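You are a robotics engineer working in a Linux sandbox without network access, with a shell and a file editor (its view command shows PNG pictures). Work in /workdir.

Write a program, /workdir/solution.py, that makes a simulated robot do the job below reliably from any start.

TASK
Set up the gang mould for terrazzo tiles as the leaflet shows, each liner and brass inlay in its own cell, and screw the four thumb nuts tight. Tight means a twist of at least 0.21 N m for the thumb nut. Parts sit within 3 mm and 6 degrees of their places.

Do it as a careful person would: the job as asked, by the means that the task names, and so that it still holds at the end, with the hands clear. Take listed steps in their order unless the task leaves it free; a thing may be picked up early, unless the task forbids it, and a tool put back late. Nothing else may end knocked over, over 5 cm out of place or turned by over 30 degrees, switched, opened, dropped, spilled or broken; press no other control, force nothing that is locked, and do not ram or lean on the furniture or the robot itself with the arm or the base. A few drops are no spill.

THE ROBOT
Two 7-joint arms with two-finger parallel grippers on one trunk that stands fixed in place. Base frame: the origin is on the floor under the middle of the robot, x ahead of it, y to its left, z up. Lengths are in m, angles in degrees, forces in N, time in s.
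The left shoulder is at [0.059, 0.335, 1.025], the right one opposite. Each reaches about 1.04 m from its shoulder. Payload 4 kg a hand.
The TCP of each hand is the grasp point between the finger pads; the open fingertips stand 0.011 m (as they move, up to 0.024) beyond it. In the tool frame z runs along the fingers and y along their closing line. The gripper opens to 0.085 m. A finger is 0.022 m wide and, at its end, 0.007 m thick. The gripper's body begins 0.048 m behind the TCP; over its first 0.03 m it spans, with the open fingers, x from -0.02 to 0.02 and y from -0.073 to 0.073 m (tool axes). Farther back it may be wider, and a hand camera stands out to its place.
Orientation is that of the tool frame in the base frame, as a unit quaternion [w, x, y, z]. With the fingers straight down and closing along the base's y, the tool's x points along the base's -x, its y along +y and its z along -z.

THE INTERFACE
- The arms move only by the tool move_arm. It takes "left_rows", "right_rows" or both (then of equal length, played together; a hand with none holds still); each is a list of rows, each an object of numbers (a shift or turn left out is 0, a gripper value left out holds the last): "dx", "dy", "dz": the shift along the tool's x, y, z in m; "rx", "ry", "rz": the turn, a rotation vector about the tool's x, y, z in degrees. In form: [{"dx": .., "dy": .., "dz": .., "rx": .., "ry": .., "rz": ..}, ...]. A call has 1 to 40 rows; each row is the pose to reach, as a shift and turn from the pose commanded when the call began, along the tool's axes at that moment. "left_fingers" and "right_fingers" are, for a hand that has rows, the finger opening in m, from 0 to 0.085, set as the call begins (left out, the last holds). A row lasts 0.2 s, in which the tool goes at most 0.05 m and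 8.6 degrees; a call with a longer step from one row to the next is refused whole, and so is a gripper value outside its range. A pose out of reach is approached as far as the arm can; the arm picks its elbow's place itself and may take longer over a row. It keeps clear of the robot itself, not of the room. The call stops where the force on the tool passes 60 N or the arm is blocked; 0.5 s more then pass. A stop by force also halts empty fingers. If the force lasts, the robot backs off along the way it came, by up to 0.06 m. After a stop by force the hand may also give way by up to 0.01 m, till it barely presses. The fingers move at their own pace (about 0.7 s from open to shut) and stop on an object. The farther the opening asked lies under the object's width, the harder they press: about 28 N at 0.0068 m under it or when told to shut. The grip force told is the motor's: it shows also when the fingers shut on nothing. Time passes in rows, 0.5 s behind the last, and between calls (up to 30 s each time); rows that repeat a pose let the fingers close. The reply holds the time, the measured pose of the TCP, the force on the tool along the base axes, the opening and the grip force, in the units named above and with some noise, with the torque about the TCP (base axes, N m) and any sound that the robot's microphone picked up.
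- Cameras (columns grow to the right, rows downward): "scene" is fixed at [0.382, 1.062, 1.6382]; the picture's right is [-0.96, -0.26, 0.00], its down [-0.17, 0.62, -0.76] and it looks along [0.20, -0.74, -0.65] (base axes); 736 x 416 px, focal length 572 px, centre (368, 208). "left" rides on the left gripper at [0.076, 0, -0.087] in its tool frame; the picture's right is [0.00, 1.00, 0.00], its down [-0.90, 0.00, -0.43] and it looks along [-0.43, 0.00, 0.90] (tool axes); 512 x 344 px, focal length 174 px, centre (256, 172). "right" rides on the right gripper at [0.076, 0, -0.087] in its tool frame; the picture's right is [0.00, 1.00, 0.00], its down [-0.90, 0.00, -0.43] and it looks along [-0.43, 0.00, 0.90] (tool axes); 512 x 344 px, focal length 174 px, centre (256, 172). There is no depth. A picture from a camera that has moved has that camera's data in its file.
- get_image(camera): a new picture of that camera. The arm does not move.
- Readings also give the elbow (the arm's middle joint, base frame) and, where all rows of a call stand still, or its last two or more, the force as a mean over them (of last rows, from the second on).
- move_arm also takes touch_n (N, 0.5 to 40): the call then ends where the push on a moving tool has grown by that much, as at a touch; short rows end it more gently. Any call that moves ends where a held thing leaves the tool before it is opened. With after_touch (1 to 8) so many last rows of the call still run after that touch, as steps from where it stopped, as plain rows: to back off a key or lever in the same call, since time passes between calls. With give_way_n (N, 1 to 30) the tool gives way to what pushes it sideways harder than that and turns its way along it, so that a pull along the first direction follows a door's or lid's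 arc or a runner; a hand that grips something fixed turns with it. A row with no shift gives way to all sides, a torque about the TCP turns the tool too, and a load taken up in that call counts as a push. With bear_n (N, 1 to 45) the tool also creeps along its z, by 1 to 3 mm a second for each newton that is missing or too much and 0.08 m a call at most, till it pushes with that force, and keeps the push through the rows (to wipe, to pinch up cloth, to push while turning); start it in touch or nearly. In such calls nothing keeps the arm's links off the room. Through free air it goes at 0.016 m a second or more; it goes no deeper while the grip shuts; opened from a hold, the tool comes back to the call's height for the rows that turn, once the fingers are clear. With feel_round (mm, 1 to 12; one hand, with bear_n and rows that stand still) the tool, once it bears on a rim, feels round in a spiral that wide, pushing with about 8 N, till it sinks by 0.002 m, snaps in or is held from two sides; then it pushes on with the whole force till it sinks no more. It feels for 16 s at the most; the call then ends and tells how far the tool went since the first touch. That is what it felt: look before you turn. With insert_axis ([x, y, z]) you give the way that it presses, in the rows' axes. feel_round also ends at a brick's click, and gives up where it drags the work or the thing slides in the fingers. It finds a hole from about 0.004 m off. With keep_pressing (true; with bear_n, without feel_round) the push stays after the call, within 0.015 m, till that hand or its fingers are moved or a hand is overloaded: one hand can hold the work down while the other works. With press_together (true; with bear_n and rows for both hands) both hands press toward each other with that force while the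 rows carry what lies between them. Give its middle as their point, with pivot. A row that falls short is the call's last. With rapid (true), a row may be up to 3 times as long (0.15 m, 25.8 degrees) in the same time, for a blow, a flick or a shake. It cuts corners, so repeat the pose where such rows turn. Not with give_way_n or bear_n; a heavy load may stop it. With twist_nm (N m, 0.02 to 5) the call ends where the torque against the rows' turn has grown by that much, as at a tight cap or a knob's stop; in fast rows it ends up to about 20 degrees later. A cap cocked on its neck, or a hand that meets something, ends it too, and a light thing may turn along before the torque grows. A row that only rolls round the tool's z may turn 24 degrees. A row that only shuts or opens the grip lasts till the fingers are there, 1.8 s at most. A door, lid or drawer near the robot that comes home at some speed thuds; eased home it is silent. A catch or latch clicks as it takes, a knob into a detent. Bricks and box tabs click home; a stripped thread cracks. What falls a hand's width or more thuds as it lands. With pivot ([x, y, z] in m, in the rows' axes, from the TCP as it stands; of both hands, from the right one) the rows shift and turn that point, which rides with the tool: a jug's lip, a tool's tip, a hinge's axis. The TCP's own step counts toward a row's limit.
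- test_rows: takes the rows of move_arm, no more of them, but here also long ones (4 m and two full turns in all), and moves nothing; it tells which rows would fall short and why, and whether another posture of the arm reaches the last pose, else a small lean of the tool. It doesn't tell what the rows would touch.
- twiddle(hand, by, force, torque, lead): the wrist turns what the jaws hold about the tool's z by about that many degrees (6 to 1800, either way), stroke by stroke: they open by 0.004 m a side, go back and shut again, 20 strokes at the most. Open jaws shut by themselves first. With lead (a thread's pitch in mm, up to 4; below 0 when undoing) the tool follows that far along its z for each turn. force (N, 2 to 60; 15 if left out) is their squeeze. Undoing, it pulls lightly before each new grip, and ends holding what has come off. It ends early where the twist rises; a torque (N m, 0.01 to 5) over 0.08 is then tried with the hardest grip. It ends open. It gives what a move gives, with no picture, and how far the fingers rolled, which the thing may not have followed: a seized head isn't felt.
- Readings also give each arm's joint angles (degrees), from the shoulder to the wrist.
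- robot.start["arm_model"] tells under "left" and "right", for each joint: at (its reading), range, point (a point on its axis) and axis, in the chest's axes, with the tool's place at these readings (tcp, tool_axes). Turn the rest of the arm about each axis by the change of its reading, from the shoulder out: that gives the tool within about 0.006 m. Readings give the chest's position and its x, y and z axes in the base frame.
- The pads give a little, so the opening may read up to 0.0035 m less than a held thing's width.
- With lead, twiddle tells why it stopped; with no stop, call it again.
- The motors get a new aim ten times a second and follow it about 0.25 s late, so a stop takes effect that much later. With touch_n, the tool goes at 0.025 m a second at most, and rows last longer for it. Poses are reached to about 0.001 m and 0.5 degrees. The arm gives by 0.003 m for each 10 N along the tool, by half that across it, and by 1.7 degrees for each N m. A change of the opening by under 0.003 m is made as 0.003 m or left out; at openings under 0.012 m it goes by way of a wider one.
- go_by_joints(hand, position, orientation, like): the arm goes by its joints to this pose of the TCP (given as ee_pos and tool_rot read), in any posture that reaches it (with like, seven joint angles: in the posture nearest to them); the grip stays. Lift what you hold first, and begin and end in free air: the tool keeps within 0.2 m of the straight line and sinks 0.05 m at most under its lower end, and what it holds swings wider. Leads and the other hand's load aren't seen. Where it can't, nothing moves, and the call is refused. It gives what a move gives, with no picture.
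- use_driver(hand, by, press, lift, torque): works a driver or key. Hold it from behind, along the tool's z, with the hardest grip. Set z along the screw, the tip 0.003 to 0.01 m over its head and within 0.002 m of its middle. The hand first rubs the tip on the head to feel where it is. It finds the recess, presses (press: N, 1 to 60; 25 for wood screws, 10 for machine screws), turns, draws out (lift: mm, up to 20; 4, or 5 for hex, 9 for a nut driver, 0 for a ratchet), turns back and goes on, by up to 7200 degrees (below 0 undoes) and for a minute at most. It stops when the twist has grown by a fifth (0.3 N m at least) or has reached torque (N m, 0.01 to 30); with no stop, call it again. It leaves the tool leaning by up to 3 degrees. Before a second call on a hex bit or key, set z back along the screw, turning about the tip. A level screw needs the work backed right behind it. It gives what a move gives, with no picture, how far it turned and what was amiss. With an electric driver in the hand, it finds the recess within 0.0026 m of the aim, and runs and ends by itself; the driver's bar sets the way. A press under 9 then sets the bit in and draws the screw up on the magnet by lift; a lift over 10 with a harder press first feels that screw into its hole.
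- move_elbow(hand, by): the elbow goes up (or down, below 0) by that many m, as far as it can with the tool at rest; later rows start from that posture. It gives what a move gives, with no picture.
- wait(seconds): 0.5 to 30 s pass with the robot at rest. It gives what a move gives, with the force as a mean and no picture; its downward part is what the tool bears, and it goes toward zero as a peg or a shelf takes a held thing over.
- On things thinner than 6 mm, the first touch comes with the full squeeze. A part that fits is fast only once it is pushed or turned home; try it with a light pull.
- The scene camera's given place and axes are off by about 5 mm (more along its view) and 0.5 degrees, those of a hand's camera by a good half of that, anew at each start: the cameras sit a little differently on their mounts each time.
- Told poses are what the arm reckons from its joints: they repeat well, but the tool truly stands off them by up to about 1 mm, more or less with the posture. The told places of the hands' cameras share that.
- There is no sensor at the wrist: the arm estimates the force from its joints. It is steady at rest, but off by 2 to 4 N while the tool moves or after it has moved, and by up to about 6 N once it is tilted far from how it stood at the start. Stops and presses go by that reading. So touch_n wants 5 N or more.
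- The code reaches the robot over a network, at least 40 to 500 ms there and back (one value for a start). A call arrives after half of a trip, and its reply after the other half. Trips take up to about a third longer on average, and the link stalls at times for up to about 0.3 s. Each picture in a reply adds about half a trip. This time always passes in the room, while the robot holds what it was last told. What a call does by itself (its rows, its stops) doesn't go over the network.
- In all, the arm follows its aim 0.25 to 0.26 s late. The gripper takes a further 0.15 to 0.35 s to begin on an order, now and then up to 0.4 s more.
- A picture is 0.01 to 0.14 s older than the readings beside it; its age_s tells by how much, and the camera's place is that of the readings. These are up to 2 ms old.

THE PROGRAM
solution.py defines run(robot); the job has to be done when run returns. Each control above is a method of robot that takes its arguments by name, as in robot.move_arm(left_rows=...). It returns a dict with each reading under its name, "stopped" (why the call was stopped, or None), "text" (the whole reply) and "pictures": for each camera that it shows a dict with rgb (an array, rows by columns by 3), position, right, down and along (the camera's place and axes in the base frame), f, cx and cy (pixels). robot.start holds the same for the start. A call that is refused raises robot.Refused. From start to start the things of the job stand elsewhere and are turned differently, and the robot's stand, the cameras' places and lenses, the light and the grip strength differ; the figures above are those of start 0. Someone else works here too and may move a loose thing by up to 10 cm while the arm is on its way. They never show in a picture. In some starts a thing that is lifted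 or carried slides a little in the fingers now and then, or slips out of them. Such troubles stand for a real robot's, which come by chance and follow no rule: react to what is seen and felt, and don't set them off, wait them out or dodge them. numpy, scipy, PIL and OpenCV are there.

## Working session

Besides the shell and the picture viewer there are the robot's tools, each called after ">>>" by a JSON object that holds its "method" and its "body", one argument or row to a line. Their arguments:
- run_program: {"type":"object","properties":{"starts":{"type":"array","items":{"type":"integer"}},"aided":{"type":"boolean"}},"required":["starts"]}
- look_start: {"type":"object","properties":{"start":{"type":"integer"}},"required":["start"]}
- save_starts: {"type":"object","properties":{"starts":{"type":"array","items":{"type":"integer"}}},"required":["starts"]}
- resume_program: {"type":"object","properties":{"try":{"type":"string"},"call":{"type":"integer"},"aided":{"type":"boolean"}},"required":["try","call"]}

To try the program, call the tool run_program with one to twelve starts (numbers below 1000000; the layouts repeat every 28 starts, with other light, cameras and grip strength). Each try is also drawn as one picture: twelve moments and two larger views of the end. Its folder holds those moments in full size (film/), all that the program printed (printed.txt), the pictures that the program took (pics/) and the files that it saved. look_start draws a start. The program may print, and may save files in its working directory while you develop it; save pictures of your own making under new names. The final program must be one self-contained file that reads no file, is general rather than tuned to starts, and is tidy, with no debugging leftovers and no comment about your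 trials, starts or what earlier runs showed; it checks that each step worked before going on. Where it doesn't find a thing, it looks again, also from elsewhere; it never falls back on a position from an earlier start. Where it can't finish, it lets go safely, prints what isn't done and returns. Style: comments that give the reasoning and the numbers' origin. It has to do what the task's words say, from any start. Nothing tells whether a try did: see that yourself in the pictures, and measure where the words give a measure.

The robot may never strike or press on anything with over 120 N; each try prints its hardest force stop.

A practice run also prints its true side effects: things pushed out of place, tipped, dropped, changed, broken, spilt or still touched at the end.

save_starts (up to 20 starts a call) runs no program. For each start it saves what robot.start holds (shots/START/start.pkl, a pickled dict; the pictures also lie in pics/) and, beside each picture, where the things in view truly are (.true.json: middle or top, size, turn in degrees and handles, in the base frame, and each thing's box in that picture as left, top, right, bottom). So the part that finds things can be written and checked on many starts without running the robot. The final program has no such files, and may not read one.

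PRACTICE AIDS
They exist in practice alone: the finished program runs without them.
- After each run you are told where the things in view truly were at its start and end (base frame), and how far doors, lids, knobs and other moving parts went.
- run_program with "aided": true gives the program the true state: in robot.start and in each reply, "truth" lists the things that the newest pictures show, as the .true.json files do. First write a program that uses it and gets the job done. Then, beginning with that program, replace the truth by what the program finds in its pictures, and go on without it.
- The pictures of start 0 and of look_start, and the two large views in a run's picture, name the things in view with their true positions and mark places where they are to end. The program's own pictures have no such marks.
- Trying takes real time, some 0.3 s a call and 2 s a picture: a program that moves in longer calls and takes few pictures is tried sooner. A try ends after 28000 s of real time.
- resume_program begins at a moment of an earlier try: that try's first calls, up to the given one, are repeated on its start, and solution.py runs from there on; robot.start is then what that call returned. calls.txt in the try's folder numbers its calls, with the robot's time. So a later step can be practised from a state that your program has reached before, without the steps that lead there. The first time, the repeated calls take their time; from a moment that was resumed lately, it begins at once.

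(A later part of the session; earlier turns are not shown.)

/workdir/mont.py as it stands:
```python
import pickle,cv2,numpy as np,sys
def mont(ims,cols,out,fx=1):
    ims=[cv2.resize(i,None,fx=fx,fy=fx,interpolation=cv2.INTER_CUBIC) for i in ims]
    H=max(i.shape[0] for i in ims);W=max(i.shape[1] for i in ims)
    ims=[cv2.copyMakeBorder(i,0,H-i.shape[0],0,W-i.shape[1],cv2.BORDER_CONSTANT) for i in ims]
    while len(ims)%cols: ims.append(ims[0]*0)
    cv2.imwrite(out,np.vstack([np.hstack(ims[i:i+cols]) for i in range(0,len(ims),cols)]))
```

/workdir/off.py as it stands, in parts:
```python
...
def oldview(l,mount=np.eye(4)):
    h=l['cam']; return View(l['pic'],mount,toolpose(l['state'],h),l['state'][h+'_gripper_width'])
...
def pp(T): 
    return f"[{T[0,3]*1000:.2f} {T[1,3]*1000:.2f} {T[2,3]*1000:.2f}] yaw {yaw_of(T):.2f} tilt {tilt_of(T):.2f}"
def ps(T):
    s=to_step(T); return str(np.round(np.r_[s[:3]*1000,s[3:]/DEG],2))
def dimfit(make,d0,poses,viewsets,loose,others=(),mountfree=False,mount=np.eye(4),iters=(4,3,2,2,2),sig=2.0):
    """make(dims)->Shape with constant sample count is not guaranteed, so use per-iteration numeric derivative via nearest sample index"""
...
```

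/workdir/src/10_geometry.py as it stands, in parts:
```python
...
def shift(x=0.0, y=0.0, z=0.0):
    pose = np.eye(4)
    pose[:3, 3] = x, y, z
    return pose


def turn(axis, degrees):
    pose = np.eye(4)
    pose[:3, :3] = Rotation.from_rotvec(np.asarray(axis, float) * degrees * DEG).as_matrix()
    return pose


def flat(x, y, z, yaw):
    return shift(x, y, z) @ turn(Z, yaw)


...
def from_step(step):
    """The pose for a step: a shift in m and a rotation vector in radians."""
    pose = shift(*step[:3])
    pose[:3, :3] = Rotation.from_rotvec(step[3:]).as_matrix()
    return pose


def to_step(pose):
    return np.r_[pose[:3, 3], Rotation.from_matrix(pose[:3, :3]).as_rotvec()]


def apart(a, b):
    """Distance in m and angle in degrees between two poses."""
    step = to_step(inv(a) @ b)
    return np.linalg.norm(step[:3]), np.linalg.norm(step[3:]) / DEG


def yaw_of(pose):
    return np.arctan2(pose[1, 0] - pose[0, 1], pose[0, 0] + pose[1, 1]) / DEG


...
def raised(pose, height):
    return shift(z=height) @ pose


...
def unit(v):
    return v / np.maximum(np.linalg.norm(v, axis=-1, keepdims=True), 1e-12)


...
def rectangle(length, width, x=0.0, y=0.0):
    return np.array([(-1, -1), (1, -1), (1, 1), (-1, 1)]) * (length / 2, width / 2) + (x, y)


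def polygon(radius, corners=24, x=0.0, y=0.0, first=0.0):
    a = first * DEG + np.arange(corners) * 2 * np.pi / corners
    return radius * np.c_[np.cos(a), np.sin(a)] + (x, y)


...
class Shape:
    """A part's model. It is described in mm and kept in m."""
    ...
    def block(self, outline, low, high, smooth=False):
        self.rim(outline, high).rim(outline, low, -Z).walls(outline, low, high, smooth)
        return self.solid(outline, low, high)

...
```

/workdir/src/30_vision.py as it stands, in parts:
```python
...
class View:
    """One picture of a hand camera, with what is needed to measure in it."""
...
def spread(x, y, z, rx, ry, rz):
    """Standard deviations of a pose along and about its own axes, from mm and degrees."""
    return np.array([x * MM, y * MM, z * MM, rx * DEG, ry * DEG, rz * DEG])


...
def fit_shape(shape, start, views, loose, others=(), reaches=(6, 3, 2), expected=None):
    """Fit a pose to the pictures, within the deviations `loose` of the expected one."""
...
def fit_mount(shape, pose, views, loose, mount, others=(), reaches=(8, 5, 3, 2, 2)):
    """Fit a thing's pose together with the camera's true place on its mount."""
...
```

View /workdir/v/a.png

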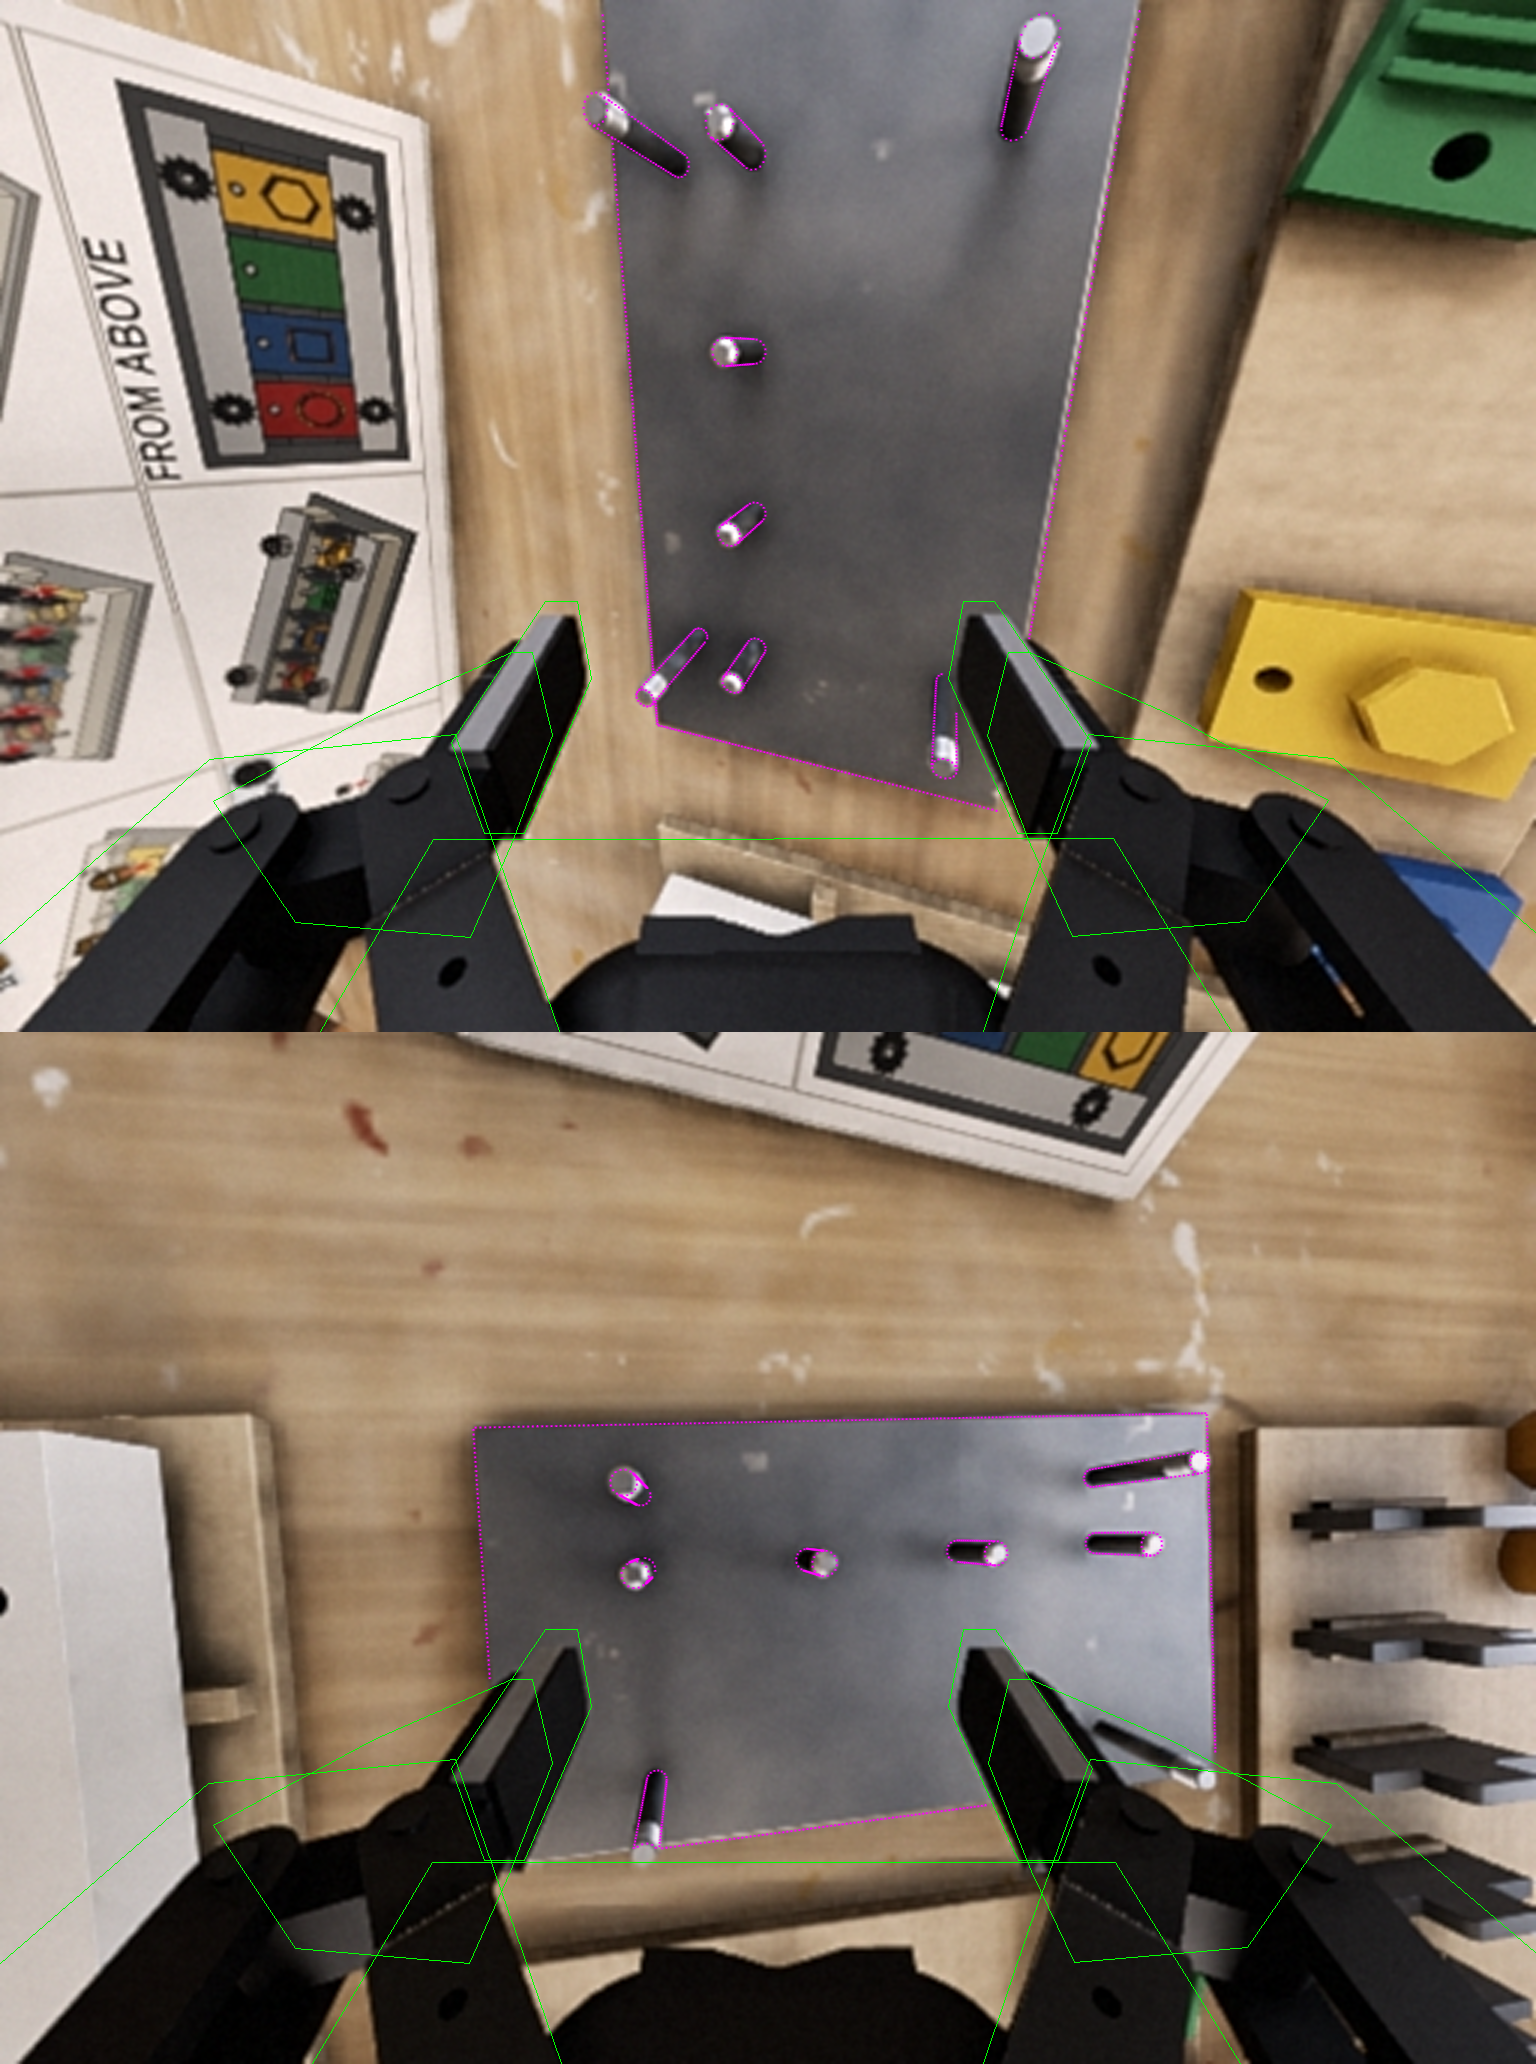

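```bash
cd /workdir; python3 - <<'E'
import sys; sys.path.insert(0,'/workdir')
from off import *
for h in ('left','right'):
    S=[]
    for f in ('runs/004_start0/log.pkl','runs/005_start0/log.pkl'):
        for l in pickle.load(open(f,'rb')):
            if l['cam']==h:
                v=oldview(l); S.append(to_step(inv(v.tool)@v.told))
    for s in range(28):
        d=pickle.load(open(f'shots/{s}/start.pkl','rb')); v=oldview(dict(cam=h,pic=d['pictures'][h],state=d)); S.append(to_step(inv(v.tool)@v.told))
    S=np.array(S); print(np.round(from_step(S.mean(0)),5),S.std(0))
E
cat > src/40_arms.py <<'E'


# ---------------------------------------------------------------------------
# The arms
# ---------------------------------------------------------------------------

HANDS = ("left", "right")
SIGN = {"left": 1, "right": -1}
DOWN = turn(Y, 180)                      # fingers down, camera toward the robot
CAMERA = shift(0.076, 0.0, -0.087) @ turn(Y, -25.45) @ turn(Z, 90)   # in the tool frame
WRIST = 0.3095       # from the TCP back to the wrist's middle (arm model)
REACH = 0.731        # shoulder to wrist; upper arm and forearm in line give 0.736


def shoulder(hand):
    return np.array([0.06, 0.33 * SIGN[hand], 1.025])


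def stretch(hand, tool):
    """Distance from the shoulder to the wrist for this tool pose."""
    return np.linalg.norm(tool[:3, 3] - WRIST * tool[:3, 2] - shoulder(hand))


def lean_and_twist(hand, tool):
    """A tool's orientation as a lean from the vertical and a twist about it, in degrees.

    The last joint ends near a twist of zero, so twists are counted from there:
    up to 360 for the left hand and down to -360 for the right one.
    """
    axis = np.cross(-Z, tool[:3, 2])
    lean = unit(axis) * np.arctan2(np.linalg.norm(axis), -tool[2, 2]) / DEG
    twist = yaw_of(turn(lean, -1) @ tool @ DOWN)
    return lean, SIGN[hand] * ((SIGN[hand] * twist + 30) % 360 - 30)


def tool_pose(position, lean, twist):
    return shift(*position) @ turn(lean, 1) @ turn(Z, twist) @ DOWN


def within_reach(hand, tool):
    """The tool pose, drawn level toward the shoulder as far as its reach demands."""
    way = tool[:3, 3] - WRIST * tool[:3, 2] - shoulder(hand)
    level = np.linalg.norm(way[:2])
    excess = level - np.sqrt(max(REACH ** 2 - way[2] ** 2, 0.01))
    return shift(*(-way[:2] / level * excess)) @ tool if excess > 0 else tool


class Arm:
    """One arm with its gripper and camera."""

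    def __init__(self, robot, hand, readings):
        self.robot, self.hand, self.readings = robot, hand, readings
        self.mount = np.eye(4)   # the camera's true pose, seen from its told one
        self.aim = self.pose     # the commanded pose, from which rows are counted

    @property
    def pose(self):
        w, x, y, z = self.readings[self.hand + "_tool_rot"]
        pose = shift(*self.readings[self.hand + "_ee_pos"])
        pose[:3, :3] = Rotation.from_quat([x, y, z, w]).as_matrix()
        return pose

    @property
    def opening(self):
        return self.readings[self.hand + "_gripper_width"]

    @property
    def force(self):
        mean = self.readings.get(self.hand + "_mean force")
        return np.array(mean or self.readings[self.hand + "_force"])

    def note(self, reply):
        for hand in HANDS:
            self.readings.pop(hand + "_mean force", None)
        self.readings.update(reply)
        return reply

    def rows(self, poses):
        steps = [to_step(inv(self.aim) @ pose) * (1, 1, 1, 1 / DEG, 1 / DEG, 1 / DEG)
                 for pose in poses]
        return [dict(zip(("dx", "dy", "dz", "rx", "ry", "rz"), map(float, s))) for s in steps]

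    def play(self, poses, fingers=None, free=True, **options):
        """Go through the poses, one a row; returns why the arm stopped early, if it did."""
        if fingers is not None:
            options[self.hand + "_fingers"] = float(np.clip(fingers, 0.0, 0.085))
        while poses:
            # A row's rotation vector must stay well under half a turn.
            count = next((i for i, pose in enumerate(poses[:40])
                          if apart(self.aim, pose)[1] > 170), min(len(poses), 40))
            batch, poses = poses[:count], poses[count:]
            options[self.hand + "_rows"] = self.rows(batch)
            reply = self.note(self.robot.move_arm(**options))
            self.aim = batch[-1]
            if reply["stopped"]:
                self.aim = self.pose
                return reply["stopped"]
        if free:
            # The joints stick by some tenths of a degree, so one reading is a poor
            # guide to the commanded pose; a share of it keeps the two from drifting apart.
            miss = to_step(inv(self.aim) @ self.pose)
            self.aim = self.aim @ from_step(miss * (0.3 if np.abs(miss[:3]).max() < 2 * MM else 1))
        return None

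    def path(self, start, goal, pace=0.04, swing=8.0):
        """Poses from start to goal, at most `pace` m and `swing` degrees apart."""
        ends = [(pose[:3, 3], *lean_and_twist(self.hand, pose)) for pose in (start, goal)]
        way, leaning, twisting = (b - a for a, b in zip(*ends))
        angle = np.hypot(np.linalg.norm(leaning), twisting)
        count = int(np.ceil(max(np.linalg.norm(way) / pace, angle / swing, 1e-3)))
        while True:
            poses = [within_reach(self.hand, tool_pose(*(a + (b - a) * (i + 1) / count
                                                         for a, b in zip(*ends))))
                     for i in range(count)]
            steps = np.array([apart(a, b) for a, b in zip([start] + poses, poses)])
            if (steps.max(0) < (0.049, 8.5)).all() or count > 200:
                return poses
            count += 1

    def move(self, *goals, pace=0.04, **options):
        poses = []
        for start, goal in zip((self.aim,) + goals, goals):
            poses += self.path(poses[-1] if poses else start, goal, pace)
        return self.play(poses + poses[-1:], **options)

    def look(self):
        picture = self.robot.get_image(camera=self.hand)["pictures"][self.hand]
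        view = View(picture, self.mount, None, self.opening)
        view.tool = view.told @ inv(CAMERA)   # finer than the rounded quaternion
        return view
E
cat > dev/rec.py <<'E'


import pickle, time
LOG=[]
_look=Arm.look
def look(self,tag=''):
    pic=self.robot.get_image(camera=self.hand)
    picture=pic["pictures"][self.hand]
    view = View(picture, self.mount, None, self.opening)
    view.tool = view.told @ inv(CAMERA)
    LOG.append(dict(tag=tag,cam=self.hand,pic=picture,mount=self.mount.copy(),opening=self.opening,truth=pic.get('truth'),t=self.readings['time_s']))
    return view
Arm.look=look
def savelog(): pickle.dump(LOG,open('log.pkl','wb'))
def state(a,tag=''):
    e=to_step(a.pose@inv(a.aim)); print(tag,a.hand[0],np.round(a.pose[:3,3]*1000,1),'e',np.round((a.pose[:3,3]-a.aim[:3,3])*1000,1),np.round(e[3:]/DEG,2),'F',np.round(a.force,1),'Tq',a.readings[a.hand+'_ft_torque'],'w',round(a.opening*1000,1),a.readings[a.hand+'_gripper_force'],'t',a.readings['time_s'],a.readings['stopped'] or '',[v for k,v in a.readings.items() if 'sound' in k or 'hear' in k] or '')
def aimed(hand,point,twist,lean,dist,toward=None):
    """camera looks at the point from dist; wrist leans toward the shoulder"""
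    d=unit(np.r_[(np.array(point)-shoulder(hand))[:2],0]) if toward is None else toward
    T=tool_pose((0,0,0),np.cross(d,Z)*lean,twist)
    C=T@CAMERA
    return shift(*(np.array(point)-C[:3,3]-unit(C[:3,2]-0.12*C[:3,1])*dist))@T
E
cat > dev/e4.py <<'E'
def run(robot):
    R=dict(robot.start); l=Arm(robot,'left',R); r=Arm(robot,'right',R)
    def go(a,T,tag):
        T=T.copy(); T[2,3]=max(T[2,3],0.825)
        a.move(T); a.look(tag)
        print(tag,a.readings[a.hand+'_joint angles'],np.round(apart(a.pose,T),3))
    def ring(a,p,tag,d=0.16,views=((180,25),(110,15),(40,5),(260,10),(170,45))):
        for tw,le in views: go(a,aimed(a.hand,p,SIGN[a.hand]*tw,le,d),tag)
    r.move(tool_pose((0.45,-0.55,1.0),np.zeros(3),-170))
    l.move(tool_pose((0.6,0.3,0.9),np.zeros(3),170))
    ring(l,(0.66,0.29,0.78),'side'); ring(l,(0.68,0.41,0.76),'strap',views=((180,25),(100,15),(270,5)))
    ring(l,(0.58,0.125,0.76),'liner'); ring(l,(0.57,-0.07,0.76),'liner2',views=((180,25),(100,15),(240,25),(170,45)))
    ring(l,(0.74,0.04,0.76),'base',0.17,views=((170,55),(100,25),(30,20),(250,25)))
    go(l,tool_pose((0.60,0.06,0.83),np.zeros(3),0),'base')
    for w in (0.05,0.03,0.01):
        l.move(tool_pose((0.7,0.6,0.85),np.zeros(3),180),fingers=w); l.look('open')
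    l.move(tool_pose((0.45,0.55,1.0),np.zeros(3),170),fingers=0.085)
    r.move(tool_pose((0.6,-0.3,0.9),np.zeros(3),-170))
    ring(r,(0.74,0.0,0.76),'base',0.17,views=((170,30),(100,25),(30,20),(250,25),(170,50)))
    ring(r,(0.66,-0.195,0.77),'div')
    ring(r,(0.79,-0.285,0.76),'inlay',0.14,views=((180,30),(110,20),(40,15),(260,20),(170,50)))
    ring(r,(0.536,-0.179,0.76),'square',0.14,views=((180,25),(100,5),(20,0)))
    ring(r,(0.74,-0.43,0.76),'nut',0.14)
    # stiffness and friction: grip the near right stud with the pads across x
    p=(flat(.7535,.025,.74,-88.9)@np.array([.087,-.05,0.03,1]))[:3]
    T=tool_pose(p,np.array([20.,0,0]),-90+1.1); T=T@shift(z=-0.018)
    r.move(raised(T,0.06),fingers=0.04); r.move(T,pace=0.01); state(r)
    r.play([r.aim]*6,fingers=0.0,free=False); state(r); r.look('stud')
    for i in range(12):
        r.play([shift(x=-0.001)@r.aim]*3,free=False); state(r,i)
    r.look('stud')
    r.play([r.aim]*5,fingers=0.04,free=False); state(r)
    r.move(raised(r.aim,0.08)); r.look('base2')
    savelog()
E
cat > mk.sh <<'E'
cd /workdir; cat src/*.py dev/rec.py "$@" > solution.py; python3 -c "import ast;ast.parse(open('solution.py').read())"
E
chmod +x mk.sh; ./mk.sh dev/e4.py
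```

```text
[[ 3.0000e-05 -9.0270e-01 -4.3026e-01  7.6380e-02]
 [ 1.0000e+00  1.0000e-05  5.0000e-05 -5.0000e-05]
 [-4.0000e-05 -4.3026e-01  9.0270e-01 -8.7020e-02]
 [ 0.0000e+00  0.0000e+00  0.0000e+00  1.0000e+00]] [0.00042775 0.0004998  0.00026462 0.00120847 0.00145966 0.00096642]
[[-9.0000e-05 -9.0275e-01 -4.3017e-01  7.6260e-02]
 [ 1.0000e+00 -9.0000e-05 -2.0000e-05 -5.0000e-05]
 [-2.0000e-05 -4.3017e-01  9.0275e-01 -8.6490e-02]
 [ 0.0000e+00  0.0000e+00  0.0000e+00  1.0000e+00]] [0.00038494 0.00029459 0.00015777 0.00119517 0.00119539 0.00138706]
```

>>> {"method": "run_program", "body": {
  "starts": [0]
}}

```text
start 0: the program ran to its end; ended at 270 s after 130 calls; force stops 0; side effects: none; picture: runs/007_start0/film.png
truly, at the start (base frame, m): gang mould base middle [0.754, 0.025, 0.767], turned -89.0 degrees; slotted side middle [0.689, 0.262, 0.771], turned 2.0 degrees; clamp strap middle [0.684, 0.434, 0.761], turned 2.0 degrees; slotted side middle [0.688, 0.319, 0.771], turned 2.0 degrees; clamp strap middle [0.686, 0.377, 0.761], turned 2.0 degrees; divider middle [0.585, -0.195, 0.77], turned -90.0 degrees; divider middle [0.635, -0.195, 0.77], turned -90.0 degrees; divider middle [0.685, -0.195, 0.77], turned -90.0 degrees; divider middle [0.735, -0.195, 0.77], turned -90.0 degrees; divider middle [0.785, -0.195, 0.77], turned -90.0 degrees; round inlay middle [0.765, -0.284, 0.758], turned -90.0 degrees; red liner middle [0.531, -0.081, 0.755], turned 14.0 degrees; square inlay middle [0.536, -0.179, 0.755], turned -13.0 degrees; blue liner middle [0.574, 0.166, 0.756], turned -86.0 degrees; green liner middle [0.61, -0.07, 0.755], turned -14.0 degrees; hexagon inlay middle [0.814, -0.287, 0.758], turned -91.0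 degrees
truly, at the end (base frame, m): gang mould base middle [0.749, 0.023, 0.767], turned -91.0 degrees; slotted side middle [0.689, 0.262, 0.771], turned 2.0 degrees; clamp strap middle [0.684, 0.434, 0.761], turned 2.0 degrees; slotted side middle [0.688, 0.319, 0.771], turned 2.0 degrees; clamp strap middle [0.686, 0.377, 0.761], turned 2.0 degrees; divider middle [0.585, -0.195, 0.77], turned -90.0 degrees; divider middle [0.685, -0.195, 0.77], turned -90.0 degrees; divider middle [0.735, -0.195, 0.77], turned -90.0 degrees; divider middle [0.785, -0.195, 0.77], turned -90.0 degrees; round inlay middle [0.765, -0.284, 0.758], turned -90.0 degrees; red liner middle [0.531, -0.081, 0.755], turned 14.0 degrees; blue liner middle [0.574, 0.166, 0.756], turned -86.0 degrees; green liner middle [0.61, -0.07, 0.755], turned -14.0 degrees; hexagon inlay middle [0.814, -0.287, 0.758], turned -91.0 degrees; yellow liner middle [0.59, 0.084, 0.756], turned -90.0 degrees; liner board middle [0.59, 0.045, 0.744], turned -90.0 degrees
.196]
inlay [-6.6, 56.7, -28.4, 66.9, 36.3, 43.8, -108.8] [0.    0.141]
inlay [33.9, 57.0, 48.5, 109.5, 40.4, -40.0, -57.8] [0.    0.232]
square [33.9, 28.9, 19.4, 129.4, 74.4, -8.8, -95.0] [0.001 0.342]
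square [33.1, 37.7, 29.0, 103.2, 152.0, -41.2, -89.2] [0.001 0.08 ]
square [31.0, 44.2, 26.3, 88.0, 157.4, -53.4, -17.6] [0.   0.22]
nut [20.9, 53.2, 52.5, 93.3, 108.1, -41.2, -117.3] [0.001 0.127]
nut [10.4, 56.7, 46.0, 73.2, 129.7, -53.9, -67.2] [0.001 0.151]
nut [0.6, 66.0, 35.6, 40.9, 146.2, -74.9, -17.5] [0.    0.127]
nut [20.8, 80.3, 94.8, 61.5, 91.6, -91.3, -175.5] [1.2000e-02 4.3306e+01]
nut [36.1, 89.7, 95.9, 114.8, 49.9, -80.2, -89.1] [0.    0.423]
 r [705.3 -68.5 787.4] e [0.1 0.4 0.3] [ 0.09 -0.15  0.01] F [-1.1 -0.7  1.9] Tq [-0.16, -0.12, 0.02] w 40.4 0.1 t 242.2  
 r [704.9 -68.6 787.4] e [-0.3  0.3  0.3] [-0.09  0.02 -0.04] F [-2.7 -1.   1.8] Tq [-0.11, 0.05, 0.0] w 7.6 28.0 t 245.0  
0 r [704.9 -68.6 787.4] e [0.7 0.3 0.3] [-0.09  0.02 -0.04] F [-1.3 -0.4  1.6] Tq [-0.12, 0.06, -0.02] w 7.6 28.2 t 247.1  
1 r [704.9 -68.6 787.4] e [1.7 0.3 0.3] [-0.09 -0.14 -0.07] F [2.4 0.7 1.6] Tq [-0.12, 0.07, 0.01] w 7.6 27.9 t 248.6  
2 r [704.9 -68.6 787.4] e [2.7 0.3 0.3] [ 0.07 -0.14 -0.07] F [6.  1.7 1.6] Tq [-0.13, 0.06, 0.01] w 7.6 28.5 t 250.1  
3 r [704.8 -68.6 787.4] e [3.6 0.3 0.3] [ 0.15 -0.22 -0.08] F [8.9 2.8 1.6] Tq [-0.15, 0.08, 0.0] w 7.6 28.1 t 251.6  
4 r [703.5 -68.4 787.3] e [3.3 0.5 0.2] [ 0.09 -0.26 -0.34] F [9.2 2.3 1.8] Tq [-0.14, 0.09, -0.01] w 7.6 27.1 t 253.1  
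5 r [702.9 -68.5 787.5] e [3.7 0.4 0.4] [ 0.01 -0.21 -0.16] F [10.1  2.4  1.9] Tq [-0.09, 0.14, 0.0] w 7.6 28.0 t 254.8  
6 r [702.1 -68.6 787.7] e [3.9 0.3 0.6] [ 0.09 -0.26 -0.34] F [9.4 2.1 2.1] Tq [-0.1, 0.15, -0.11] w 7.6 27.4 t 256.3  
7 r [700.9 -68.4 787.5] e [3.7 0.5 0.4] [ 0.09 -0.26 -0.34] F [9.1 2.4 2.4] Tq [-0.19, 0.13, -0.15] w 7.6 27.7 t 257.8  
8 r [700.2 -68.4 787.5] e [4.  0.5 0.4] [ 0.09 -0.26 -0.34] F [10.7  2.5  2.1] Tq [-0.14, 0.16, -0.12] w 7.6 27.8 t 259.4  
9 r [699.1 -68.6 787.4] e [3.9 0.3 0.3] [ 0.17 -0.34 -0.35] F [10.4  2.6  2.1] Tq [-0.14, 0.12, -0.06] w 7.6 27.6 t 260.9  
10 r [698.6 -68.6 787.4] e [4.4 0.3 0.3] [ 0.17 -0.34 -0.35] F [10.3  2.7  2.2] Tq [-0.16, 0.09, -0.13] w 7.6 28.2 t 262.5  
11 r [696.5 -68.5 787.5] e [3.3 0.4 0.4] [ 0.08 -0.27 -0.26] F [9.9 3.2 2. ] Tq [-0.16, 0.13, -0.07] w 7.6 28.0 t 264.1  
 r [696.5 -68.5 787.5] e [3.3 0.4 0.4] [ 0.09 -0.1  -0.31] F [-0.6  0.5  1.8] Tq [-0.18, -0.03, -0.03] w 40.4 0.1 t 267.7
```

```bash
cd /workdir; python3 - <<'E'
import sys; sys.path.insert(0,'/workdir')
from off import *
for h in ('left','right'):
    S=[]
    for f in ('runs/004_start0/log.pkl','runs/005_start0/log.pkl'):
        for l in pickle.load(open(f,'rb')):
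            if l['cam']==h:
                v=oldview(l); S.append(to_step(inv(CAMERA)@inv(v.tool)@v.told)*[1e3,1e3,1e3,57.3,57.3,57.3])
    S=np.array(S); print(np.round(np.median(S,0),2),S.std(0).round(2)); S=[]
    for s in range(28):
        d=pickle.load(open(f'shots/{s}/start.pkl','rb')); v=oldview(dict(cam=h,pic=d['pictures'][h],state=d)); S.append(to_step(inv(CAMERA)@inv(v.tool)@v.told)*[1e3,1e3,1e3,57.3,57.3,57.3])
    S=np.array(S); print(np.round(np.median(S,0),2),S.std(0).round(2)); print(S[:3].round(2))
E
grep -v '^[0-9 ]' runs/007_start0/printed.txt | cut -c1-90 | head -42
```

```text
[-0.15 -0.21 -0.26 -0.03  0.02 -0.01] [0.48 0.46 0.21 0.07 0.07 0.05]
[ 0.   -0.41 -0.14 -0.03 -0.03  0.01] [0.51 0.41 0.23 0.06 0.06 0.05]
[[-0.65 -0.54 -0.26  0.01  0.06 -0.05]
 [ 0.    0.32  0.49 -0.06 -0.06 -0.  ]
 [ 0.3   0.    0.22 -0.07 -0.11  0.09]]
[-0.5  -0.35  0.6  -0.12  0.08 -0.  ] [0.59 0.59 0.42 0.11 0.04 0.05]
[-0.09 -0.51  0.29 -0.02 -0.01 -0.02] [0.24 0.27 0.15 0.06 0.06 0.08]
[[-0.28 -0.36  0.05 -0.    0.05 -0.12]
 [ 0.05 -0.76  0.19 -0.04 -0.01 -0.05]
 [ 0.2  -0.67  0.18 -0.08 -0.1   0.06]]
side [5.4, 35.3, 2.0, 110.3, -5.7, 9.5, 1.3] [0.    0.197]
side [-10.0, 40.6, -17.8, 93.2, 20.1, 33.9, 52.4] [0.001 0.132]
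side [-15.4, 53.4, -36.6, 70.4, 33.4, 61.1, 116.7] [0.    0.157]
side [17.4, 42.9, 19.1, 85.1, -18.5, 44.8, -72.1] [0.   0.24]
side [11.6, 38.7, 11.4, 131.2, 10.2, -34.8, -6.3] [0.001 0.205]
strap [-14.1, 38.2, -9.0, 105.6, 24.0, 12.4, -14.1] [0.    0.176]
strap [-31.1, 49.8, -37.2, 86.3, 43.0, 42.0, 58.1] [0.001 0.072]
strap [-3.1, 49.7, 4.2, 71.7, -4.0, 53.7, -82.1] [0.    0.249]
liner [21.3, 32.6, -2.1, 118.3, 24.3, 4.4, -46.7] [0.001 0.145]
liner [-3.6, 41.4, -34.8, 103.5, 44.3, 32.5, 12.8] [0.    0.188]
liner [-8.1, 56.5, -53.7, 82.8, 50.8, 60.9, 84.9] [0.001 0.081]
liner [24.7, 40.3, 0.8, 93.2, 0.0, 36.6, -104.3] [0.001 0.164]
liner [46.7, 41.5, 33.5, 139.6, 22.4, -45.6, -42.4] [0.    0.069]
liner2 [33.2, 40.8, -10.4, 99.8, 27.3, 16.3, -64.3] [0.001 0.098]
liner2 [14.8, 51.2, -39.3, 84.8, 45.3, 44.0, 10.5] [0.    0.115]
liner2 [41.0, 42.0, 0.3, 95.6, 2.9, 17.5, -103.6] [0.    0.229]
liner2 [59.8, 43.2, 28.1, 122.7, 25.6, -31.4, -64.1] [0.001 0.084]
base [48.7, 54.4, 37.3, 114.2, 22.9, -42.6, -56.0] [0.001 0.096]
base [42.4, 54.4, 40.8, 79.5, 123.9, -39.5, -82.5] [0.    0.267]
base [35.2, 56.6, 31.2, 63.7, 143.7, -47.9, -30.0] [0.001 0.277]
base [55.8, 72.0, 78.7, 74.7, 94.1, -66.1, -175.2] [1.1000e-02 5.4514e+01]
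base [53.2, 63.4, 64.1, 68.7, 125.0, -78.4, 5.5] [0.001 0.256]
base [17.3, 49.8, -16.3, 83.6, 35.5, 20.8, -45.0] [0.   0.26]
base [5.5, 57.7, -38.8, 73.3, 52.0, 39.3, 21.7] [0.001 0.117]
base [5.2, 66.8, -53.8, 56.7, 58.8, 58.2, 97.3] [0.001 0.178]
base [24.1, 52.9, -7.7, 70.5, 13.1, 32.3, -107.1] [0.001 0.241]
base [48.1, 52.0, 33.2, 107.3, 32.1, -31.1, -64.2] [0.001 0.204]
div [-2.9, 39.8, -24.0, 107.0, 57.5, 18.0, -65.3] [0.    0.172]
div [-19.0, 53.4, -52.6, 90.8, 58.3, 48.2, 16.1] [0.    0.348]
div [-14.8, 65.9, -64.9, 67.6, 60.2, 74.1, 95.3] [0.001 0.165]
div [3.8, 46.9, -20.5, 80.4, 21.8, 46.2, -110.8] [0.  0.2]
div [43.5, 46.2, 43.4, 129.6, 34.2, -41.8, -49.9] [0.    0.171]
inlay [-15.1, 51.6, -33.0, 87.7, 62.9, 26.6, -53.5] [0.001 0.293]
inlay [-22.4, 63.8, -54.0, 69.0, 61.5, 52.9, 33.8] [0.001 0.35 ]
inlay [-16.1, 73.0, -64.2, 47.6, 65.9, 70.0, 112.9] [0.001 0.196]
inlay [-6.6, 56.7, -28.4, 66.9, 36.3, 43.8, -108.8] [0.    0.141]
inlay [33.9, 57.0, 48.5, 109.5, 40.4, -40.0, -57.8] [0.    0.232]
square [33.9, 28.9, 19.4, 129.4, 74.4, -8.8, -95.0] [0.001 0.342]
square [33.1, 37.7, 29.0, 103.2, 152.0, -41.2, -89.2] [0.001 0.08 ]
square [31.0, 44.2, 26.3, 88.0, 157.4, -53.4, -17.6] [0.   0.22]
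nut [20.9, 53.2, 52.5, 93.3, 108.1, -41.2, -117.3] [0.001 0.127]
nut [10.4, 56.7, 46.0, 73.2, 129.7, -53.9, -67.2] [0.001 0.151]
```

```bash
cd /workdir; cat > t2.py <<'E'
from off import *
L=pickle.load(open('runs/005_start0/log.pkl','rb'))
for l in L:
    if l['cam']=='left':
        v=oldview(l); t=v.told@inv(CAMERA); print(np.round(v.tool[:3,3]*1000,1),np.round((t[:3,3]-v.tool[:3,3])*1000,2),l['state']['left_joint angles'])
def base(d):
    s=Shape().block(rectangle(d['L'],d['W']),0,d['T'])
    for x in (-1,1):
        for y in (-1,1): s.block(polygon(d['ds']/2,16,x*d['sx'],y*d['sy']),d['T'],d['hs'],True)
    for x in (-3,-1,1,3): s.block(polygon(d['dp']/2,16,x*d['px'],d['py']),d['T'],d['hp'],True)
    return s
d=dict(L=279.3,W=149.3,T=10,ds=7,sx=87,sy=50,hs=54.5,dp=8,px=29,py=24.4,hp=36)
for mode in (0,1):
    V=[oldview(l) for l in L[1:10]]
    if mode:
        for v in V:
            t=v.told@inv(CAMERA); t[:3,3]=v.tool[:3,3]; v.told=t@CAMERA; v.camera=v.told
    po,m=fit_mount(base(d),flat(.754,.025,.74,-89),V,spread(5,5,5,.1,.1,3),np.eye(4))
    print(pp(po),ps(m))
    R=[]
    for v in V:
        f=fit_shape(base(d),po,[v],spread(3,3,3,.1,.1,1)); R.append(to_step(inv(po)@f.pose)[:3]*1000)
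    print(np.round(R,2).T)
E
python3 t2.py
```

```text
[740.   50.  859.1] [-0.2  -0.25  0.68] [29.4, 55.4, 8.8, 55.9, 1.6, 51.1, -26.6]
[739.9  50.1 859.4] [-0.13 -0.24  0.3 ] [29.4, 55.3, 8.8, 56.0, 1.6, 51.0, -26.6]
[739.8 -30.4 839.8] [ 0.01 -0.38  0.4 ] [31.3, 60.5, 5.7, 48.5, -1.7, 51.2, -28.7]
[740.6  60.1 840.4] [-0.42 -0.99 -0.14] [14.6, 55.9, -16.3, 61.0, 19.5, 45.1, 57.1]
[739.5  59.9 849.7] [-0.87 -0.32 -0.36] [11.5, 60.7, -29.3, 50.6, 30.8, 59.6, 113.3]
[ 7.597e+02 -3.000e-01  8.395e+02] [-0.19 -0.52  0.44] [24.5, 55.6, -4.3, 64.5, 12.8, 30.4, 24.8]
[759.6  60.  840.5] [ 1.03 -0.15  0.11] [26.3, 52.5, 10.1, 71.0, -14.6, 27.9, -30.9]
[720.6  20.  839.6] [-0.15 -0.29  0.51] [39.2, 53.7, 27.3, 70.1, -32.0, 37.5, -85.3]
[750.   79.7 830.9] [-0.1  -0.35  0.15] [22.9, 52.9, 6.0, 69.3, -8.1, 32.9, -14.3]
[770.9  25.6 829.7] [-0.13  0.16  0.09] [33.7, 60.7, 16.4, 52.9, -4.0, 45.2, -27.0]
[770.4  25.4 780.7] [-0.08 -0.52  0.14] [34.2, 64.2, 16.5, 55.0, -4.1, 39.4, -28.1]
[738.1  25.5 779.8] [-0.09 -0.22  0.17] [36.3, 60.4, 16.6, 64.3, -3.9, 34.2, -29.0]
[694.   62.1 879.7] [ 0.04 -0.33 -0.22] [36.9, 45.7, 17.0, 76.1, -1.8, 36.6, -27.2]
[752.32 24.74 742.87] yaw -89.08 tilt 0.10 [-1.83 -0.83  1.61  0.4   0.24  0.09]
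[[-0.09  0.09  0.15  0.1   0.1  -0.16  0.16 -0.03 -0.16]
 [-0.2  -0.01  0.03 -0.19 -0.13 -0.26  0.55 -0.23 -0.28]
 [ 0.38  0.21  0.41 -0.29  0.67 -0.62 -0.79 -0.23  0.1 ]]
[753.72 24.64 740.22] yaw -89.11 tilt 0.15 [-1.01 -3.26  3.99  0.18  0.07  0.18]
[[-0.28  0.07 -0.12  0.22  0.44 -0.07 -0.25  0.05  0.04]
 [-0.18  0.16 -0.24  0.46  0.1  -0.83  0.18 -0.04  0.15]
 [ 0.15  0.2   0.42 -0.57  0.38 -0.46 -0.38 -0.21  0.39]]
```

```bash
cd /workdir; cat >> off.py <<'E'
def logview(l,mount=None):
    v=View(l['pic'],l['mount'] if mount is None else mount,None,l['opening']); v.tool=v.told@inv(CAMERA); return v
def loadlog(n): return pickle.load(open(glob.glob(f'/workdir/runs/{n:03d}_*/log.pkl')[0],'rb'))
E
cat > t3.py <<'E'
from off import *
L=loadlog(7)
print([(i,l['tag'],l['cam'][0]) for i,l in enumerate(L) if i==0 or l['tag']!=L[i-1]['tag']])
def base(d):
    s=Shape().block(rectangle(d['L'],d['W']),0,d['T'])
    for x in (-1,1):
        for y in (-1,1): s.block(polygon(d['ds']/2,16,x*d['sx'],y*d['sy']),d['T'],d['hs'],True)
    for x in (-3,-1,1,3): s.block(polygon(d['dp']/2,16,x*d['px'],d['py']),d['T'],d['hp'],True)
    return s
M={}
for h in HANDS:
    d=dict(L=279.3,W=149.3,T=10,ds=7,sx=87,sy=50,hs=54.5,dp=8,px=29,py=24.4,hp=36)
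    V=[logview(l) for l in L if l['tag']=='base' and l['cam']==h]
    if h=='left': V+=[oldview(l) for l in loadlog(5)[1:10]]
    po,m=fit_mount(base(d),flat(.754,.025,.74,-89),V,spread(5,5,3,.1,.1,3),np.eye(4))
    print(h,pp(po),ps(m))
    d,(po,),m=dimfit(base,d,[po],[V],spread(5,5,3,.1,.1,3),mountfree=True,mount=m,iters=(4,4,3,3,2,2,2,2))
    print(pp(po),ps(m)); M[h]=m
    R=[]
    for v in V:
        f=fit_shape(base(d),po,[v],spread(3,3,3,.1,.1,1)); R.append(to_step(inv(po)@f.pose)[:3]*1000)
    print(np.round(R,2).T)
pickle.dump(M,open('m0.pkl','wb'))
V=[logview(l,M[l['cam']]) for l in L]
mont([V[i].rgb[:300,60:450,::-1].astype(np.uint8) for i in (17,21,4,12,34,39,45,24,49)],3,'v/a.png',1.6)
E
python3 t3.py
```

```text
[(0, 'side', 'l'), (5, 'strap', 'l'), (8, 'liner', 'l'), (13, 'liner2', 'l'), (17, 'base', 'l'), (22, 'open', 'l'), (25, 'base', 'r'), (30, 'div', 'r'), (35, 'inlay', 'r'), (40, 'square', 'r'), (43, 'nut', 'r'), (48, 'stud', 'r'), (50, 'base2', 'r')]
left [753.11 24.45 741.35] yaw -89.00 tilt 0.25 [-1.31 -2.95  3.12  0.06  0.13  0.07]
L=278.80(0.13) W=148.77(0.07) T=7.72(0.20) ds=7.15(0.04) sx=87.25(0.05) sy=50.23(0.03) hs=50.93(0.20) dp=8.23(0.05) px=29.19(0.02) py=24.31(0.04) hp=32.97(0.21) | support 0.54 rms 0.43
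[752.99 24.50 744.29] yaw -88.93 tilt 0.37 [-1.17 -3.26  2.83 -0.06  0.1   0.02]
[[-0.21  0.02  0.33  0.09 -0.54 -0.13  0.07  0.21  0.05  0.42 -0.06  0.
   0.21 -0.15]
 [-0.13 -0.28  0.5   0.31  3.49 -0.22  0.07 -0.23 -0.08 -0.17  0.12 -0.01
   0.02  0.02]
 [ 0.05  0.35 -0.42 -0.06 -0.53  0.29  0.42  0.21 -0.83  0.93 -0.12  0.1
  -0.05  0.35]]
right [753.61 25.51 739.61] yaw -88.50 tilt 0.06 [-1.2   2.18  1.46  0.07  0.07 -0.16]
L=273.57(0.98) W=145.57(0.53) T=7.16(0.28) ds=7.57(0.06) sx=85.88(0.31) sy=49.36(0.19) hs=49.47(0.34) dp=7.77(0.08) px=28.60(0.11) py=23.32(0.12) hp=32.82(0.33) | support 0.65 rms 0.33
[752.61 24.80 744.66] yaw -88.88 tilt 0.04 [-0.61  2.53  3.39  0.06 -0.13  0.09]
[[ 0.65  0.21  0.03 -0.02 -0.06]
 [-0.04 -0.07 -0.08  0.01  0.17]
 [ 0.63  0.16  0.12  0.02 -0.34]]
```

View /workdir/v/a.png

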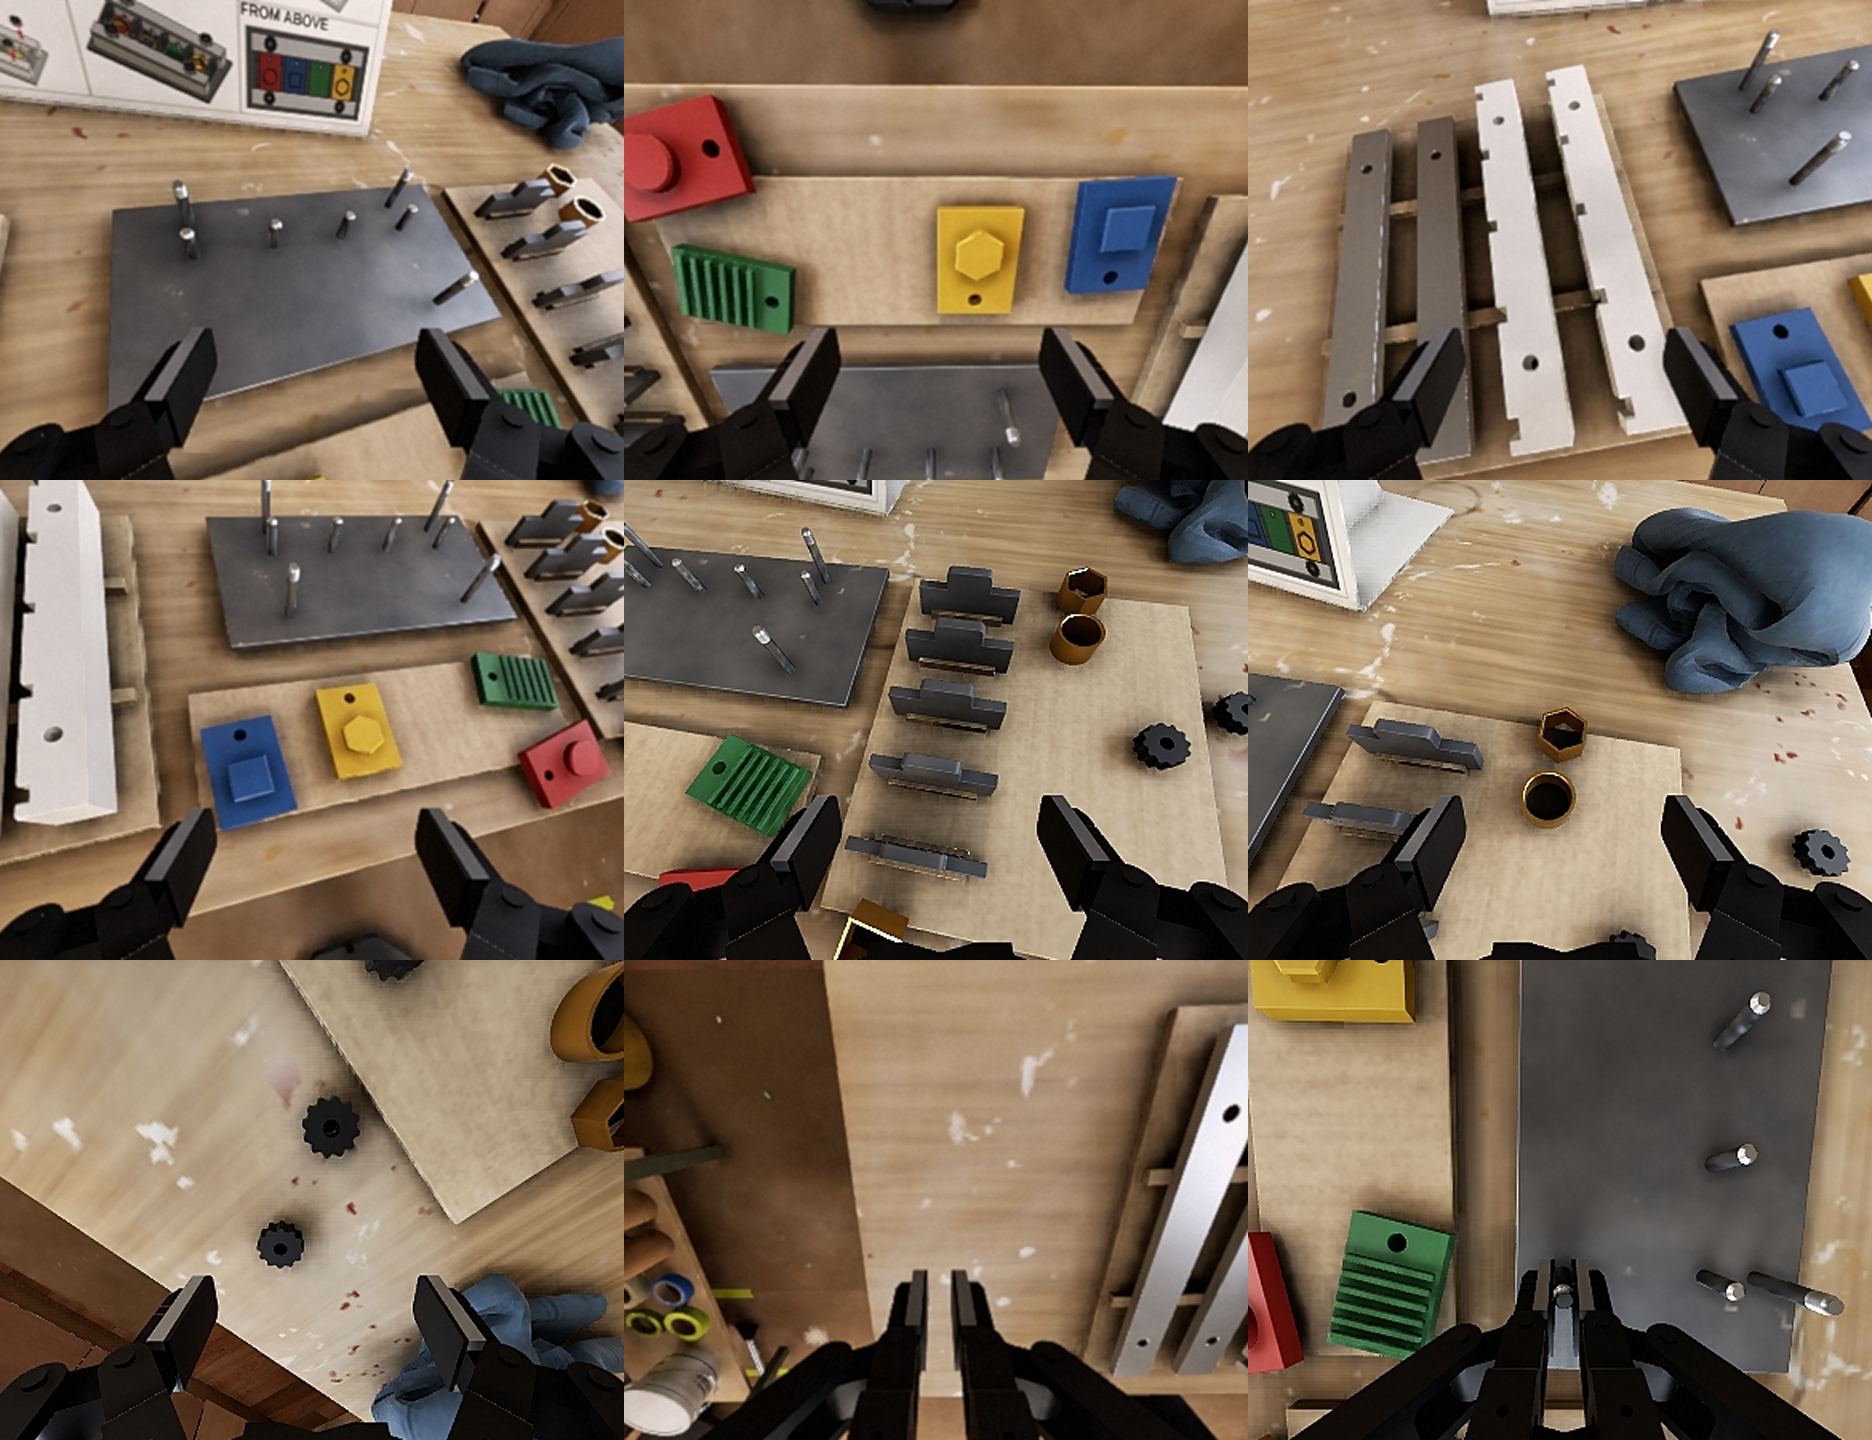

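```bash
cd /workdir; cat > t4.py <<'E'
from off import *
from scipy.ndimage import gaussian_filter
def edge(im,r0,r1,name):
    g=gaussian_filter(im.astype(float).mean(2),(0.8,2)); d=np.abs(g[2:]-g[:-2])
    xs=np.arange(4,508); k=d[r0:r1,xs].argmax(0)+r0; a,b,c=d[k-1,xs],d[k,xs],d[k+1,xs]; y=k+1+0.5*(a-c)/(a-2*b+c)
    u=(xs-255.5)/256; ok=np.ones(len(u),bool)
    for i in range(5):
        p=np.polyfit(u[ok],y[ok],2); r=y-np.polyval(p,u); ok=np.abs(r)<max(0.3,2*r[ok].std())
    print(name,p.round(2),r[ok].std().round(2),ok.mean())
L=loadlog(7); edge(L[21]['pic']['rgb'],45,62,'l')
L=loadlog(4); edge(L[14]['pic']['rgb'],40,55,'l'); edge(L[15]['pic']['rgb'],68,84,'l')
E
python3 t4.py
```

```text
l [-0.15  1.26 52.72] 0.1 1.0
l [ 0.07 -0.56 46.46] 0.07 1.0
l [2.000e-02 1.300e+00 7.616e+01] 0.1 1.0
```

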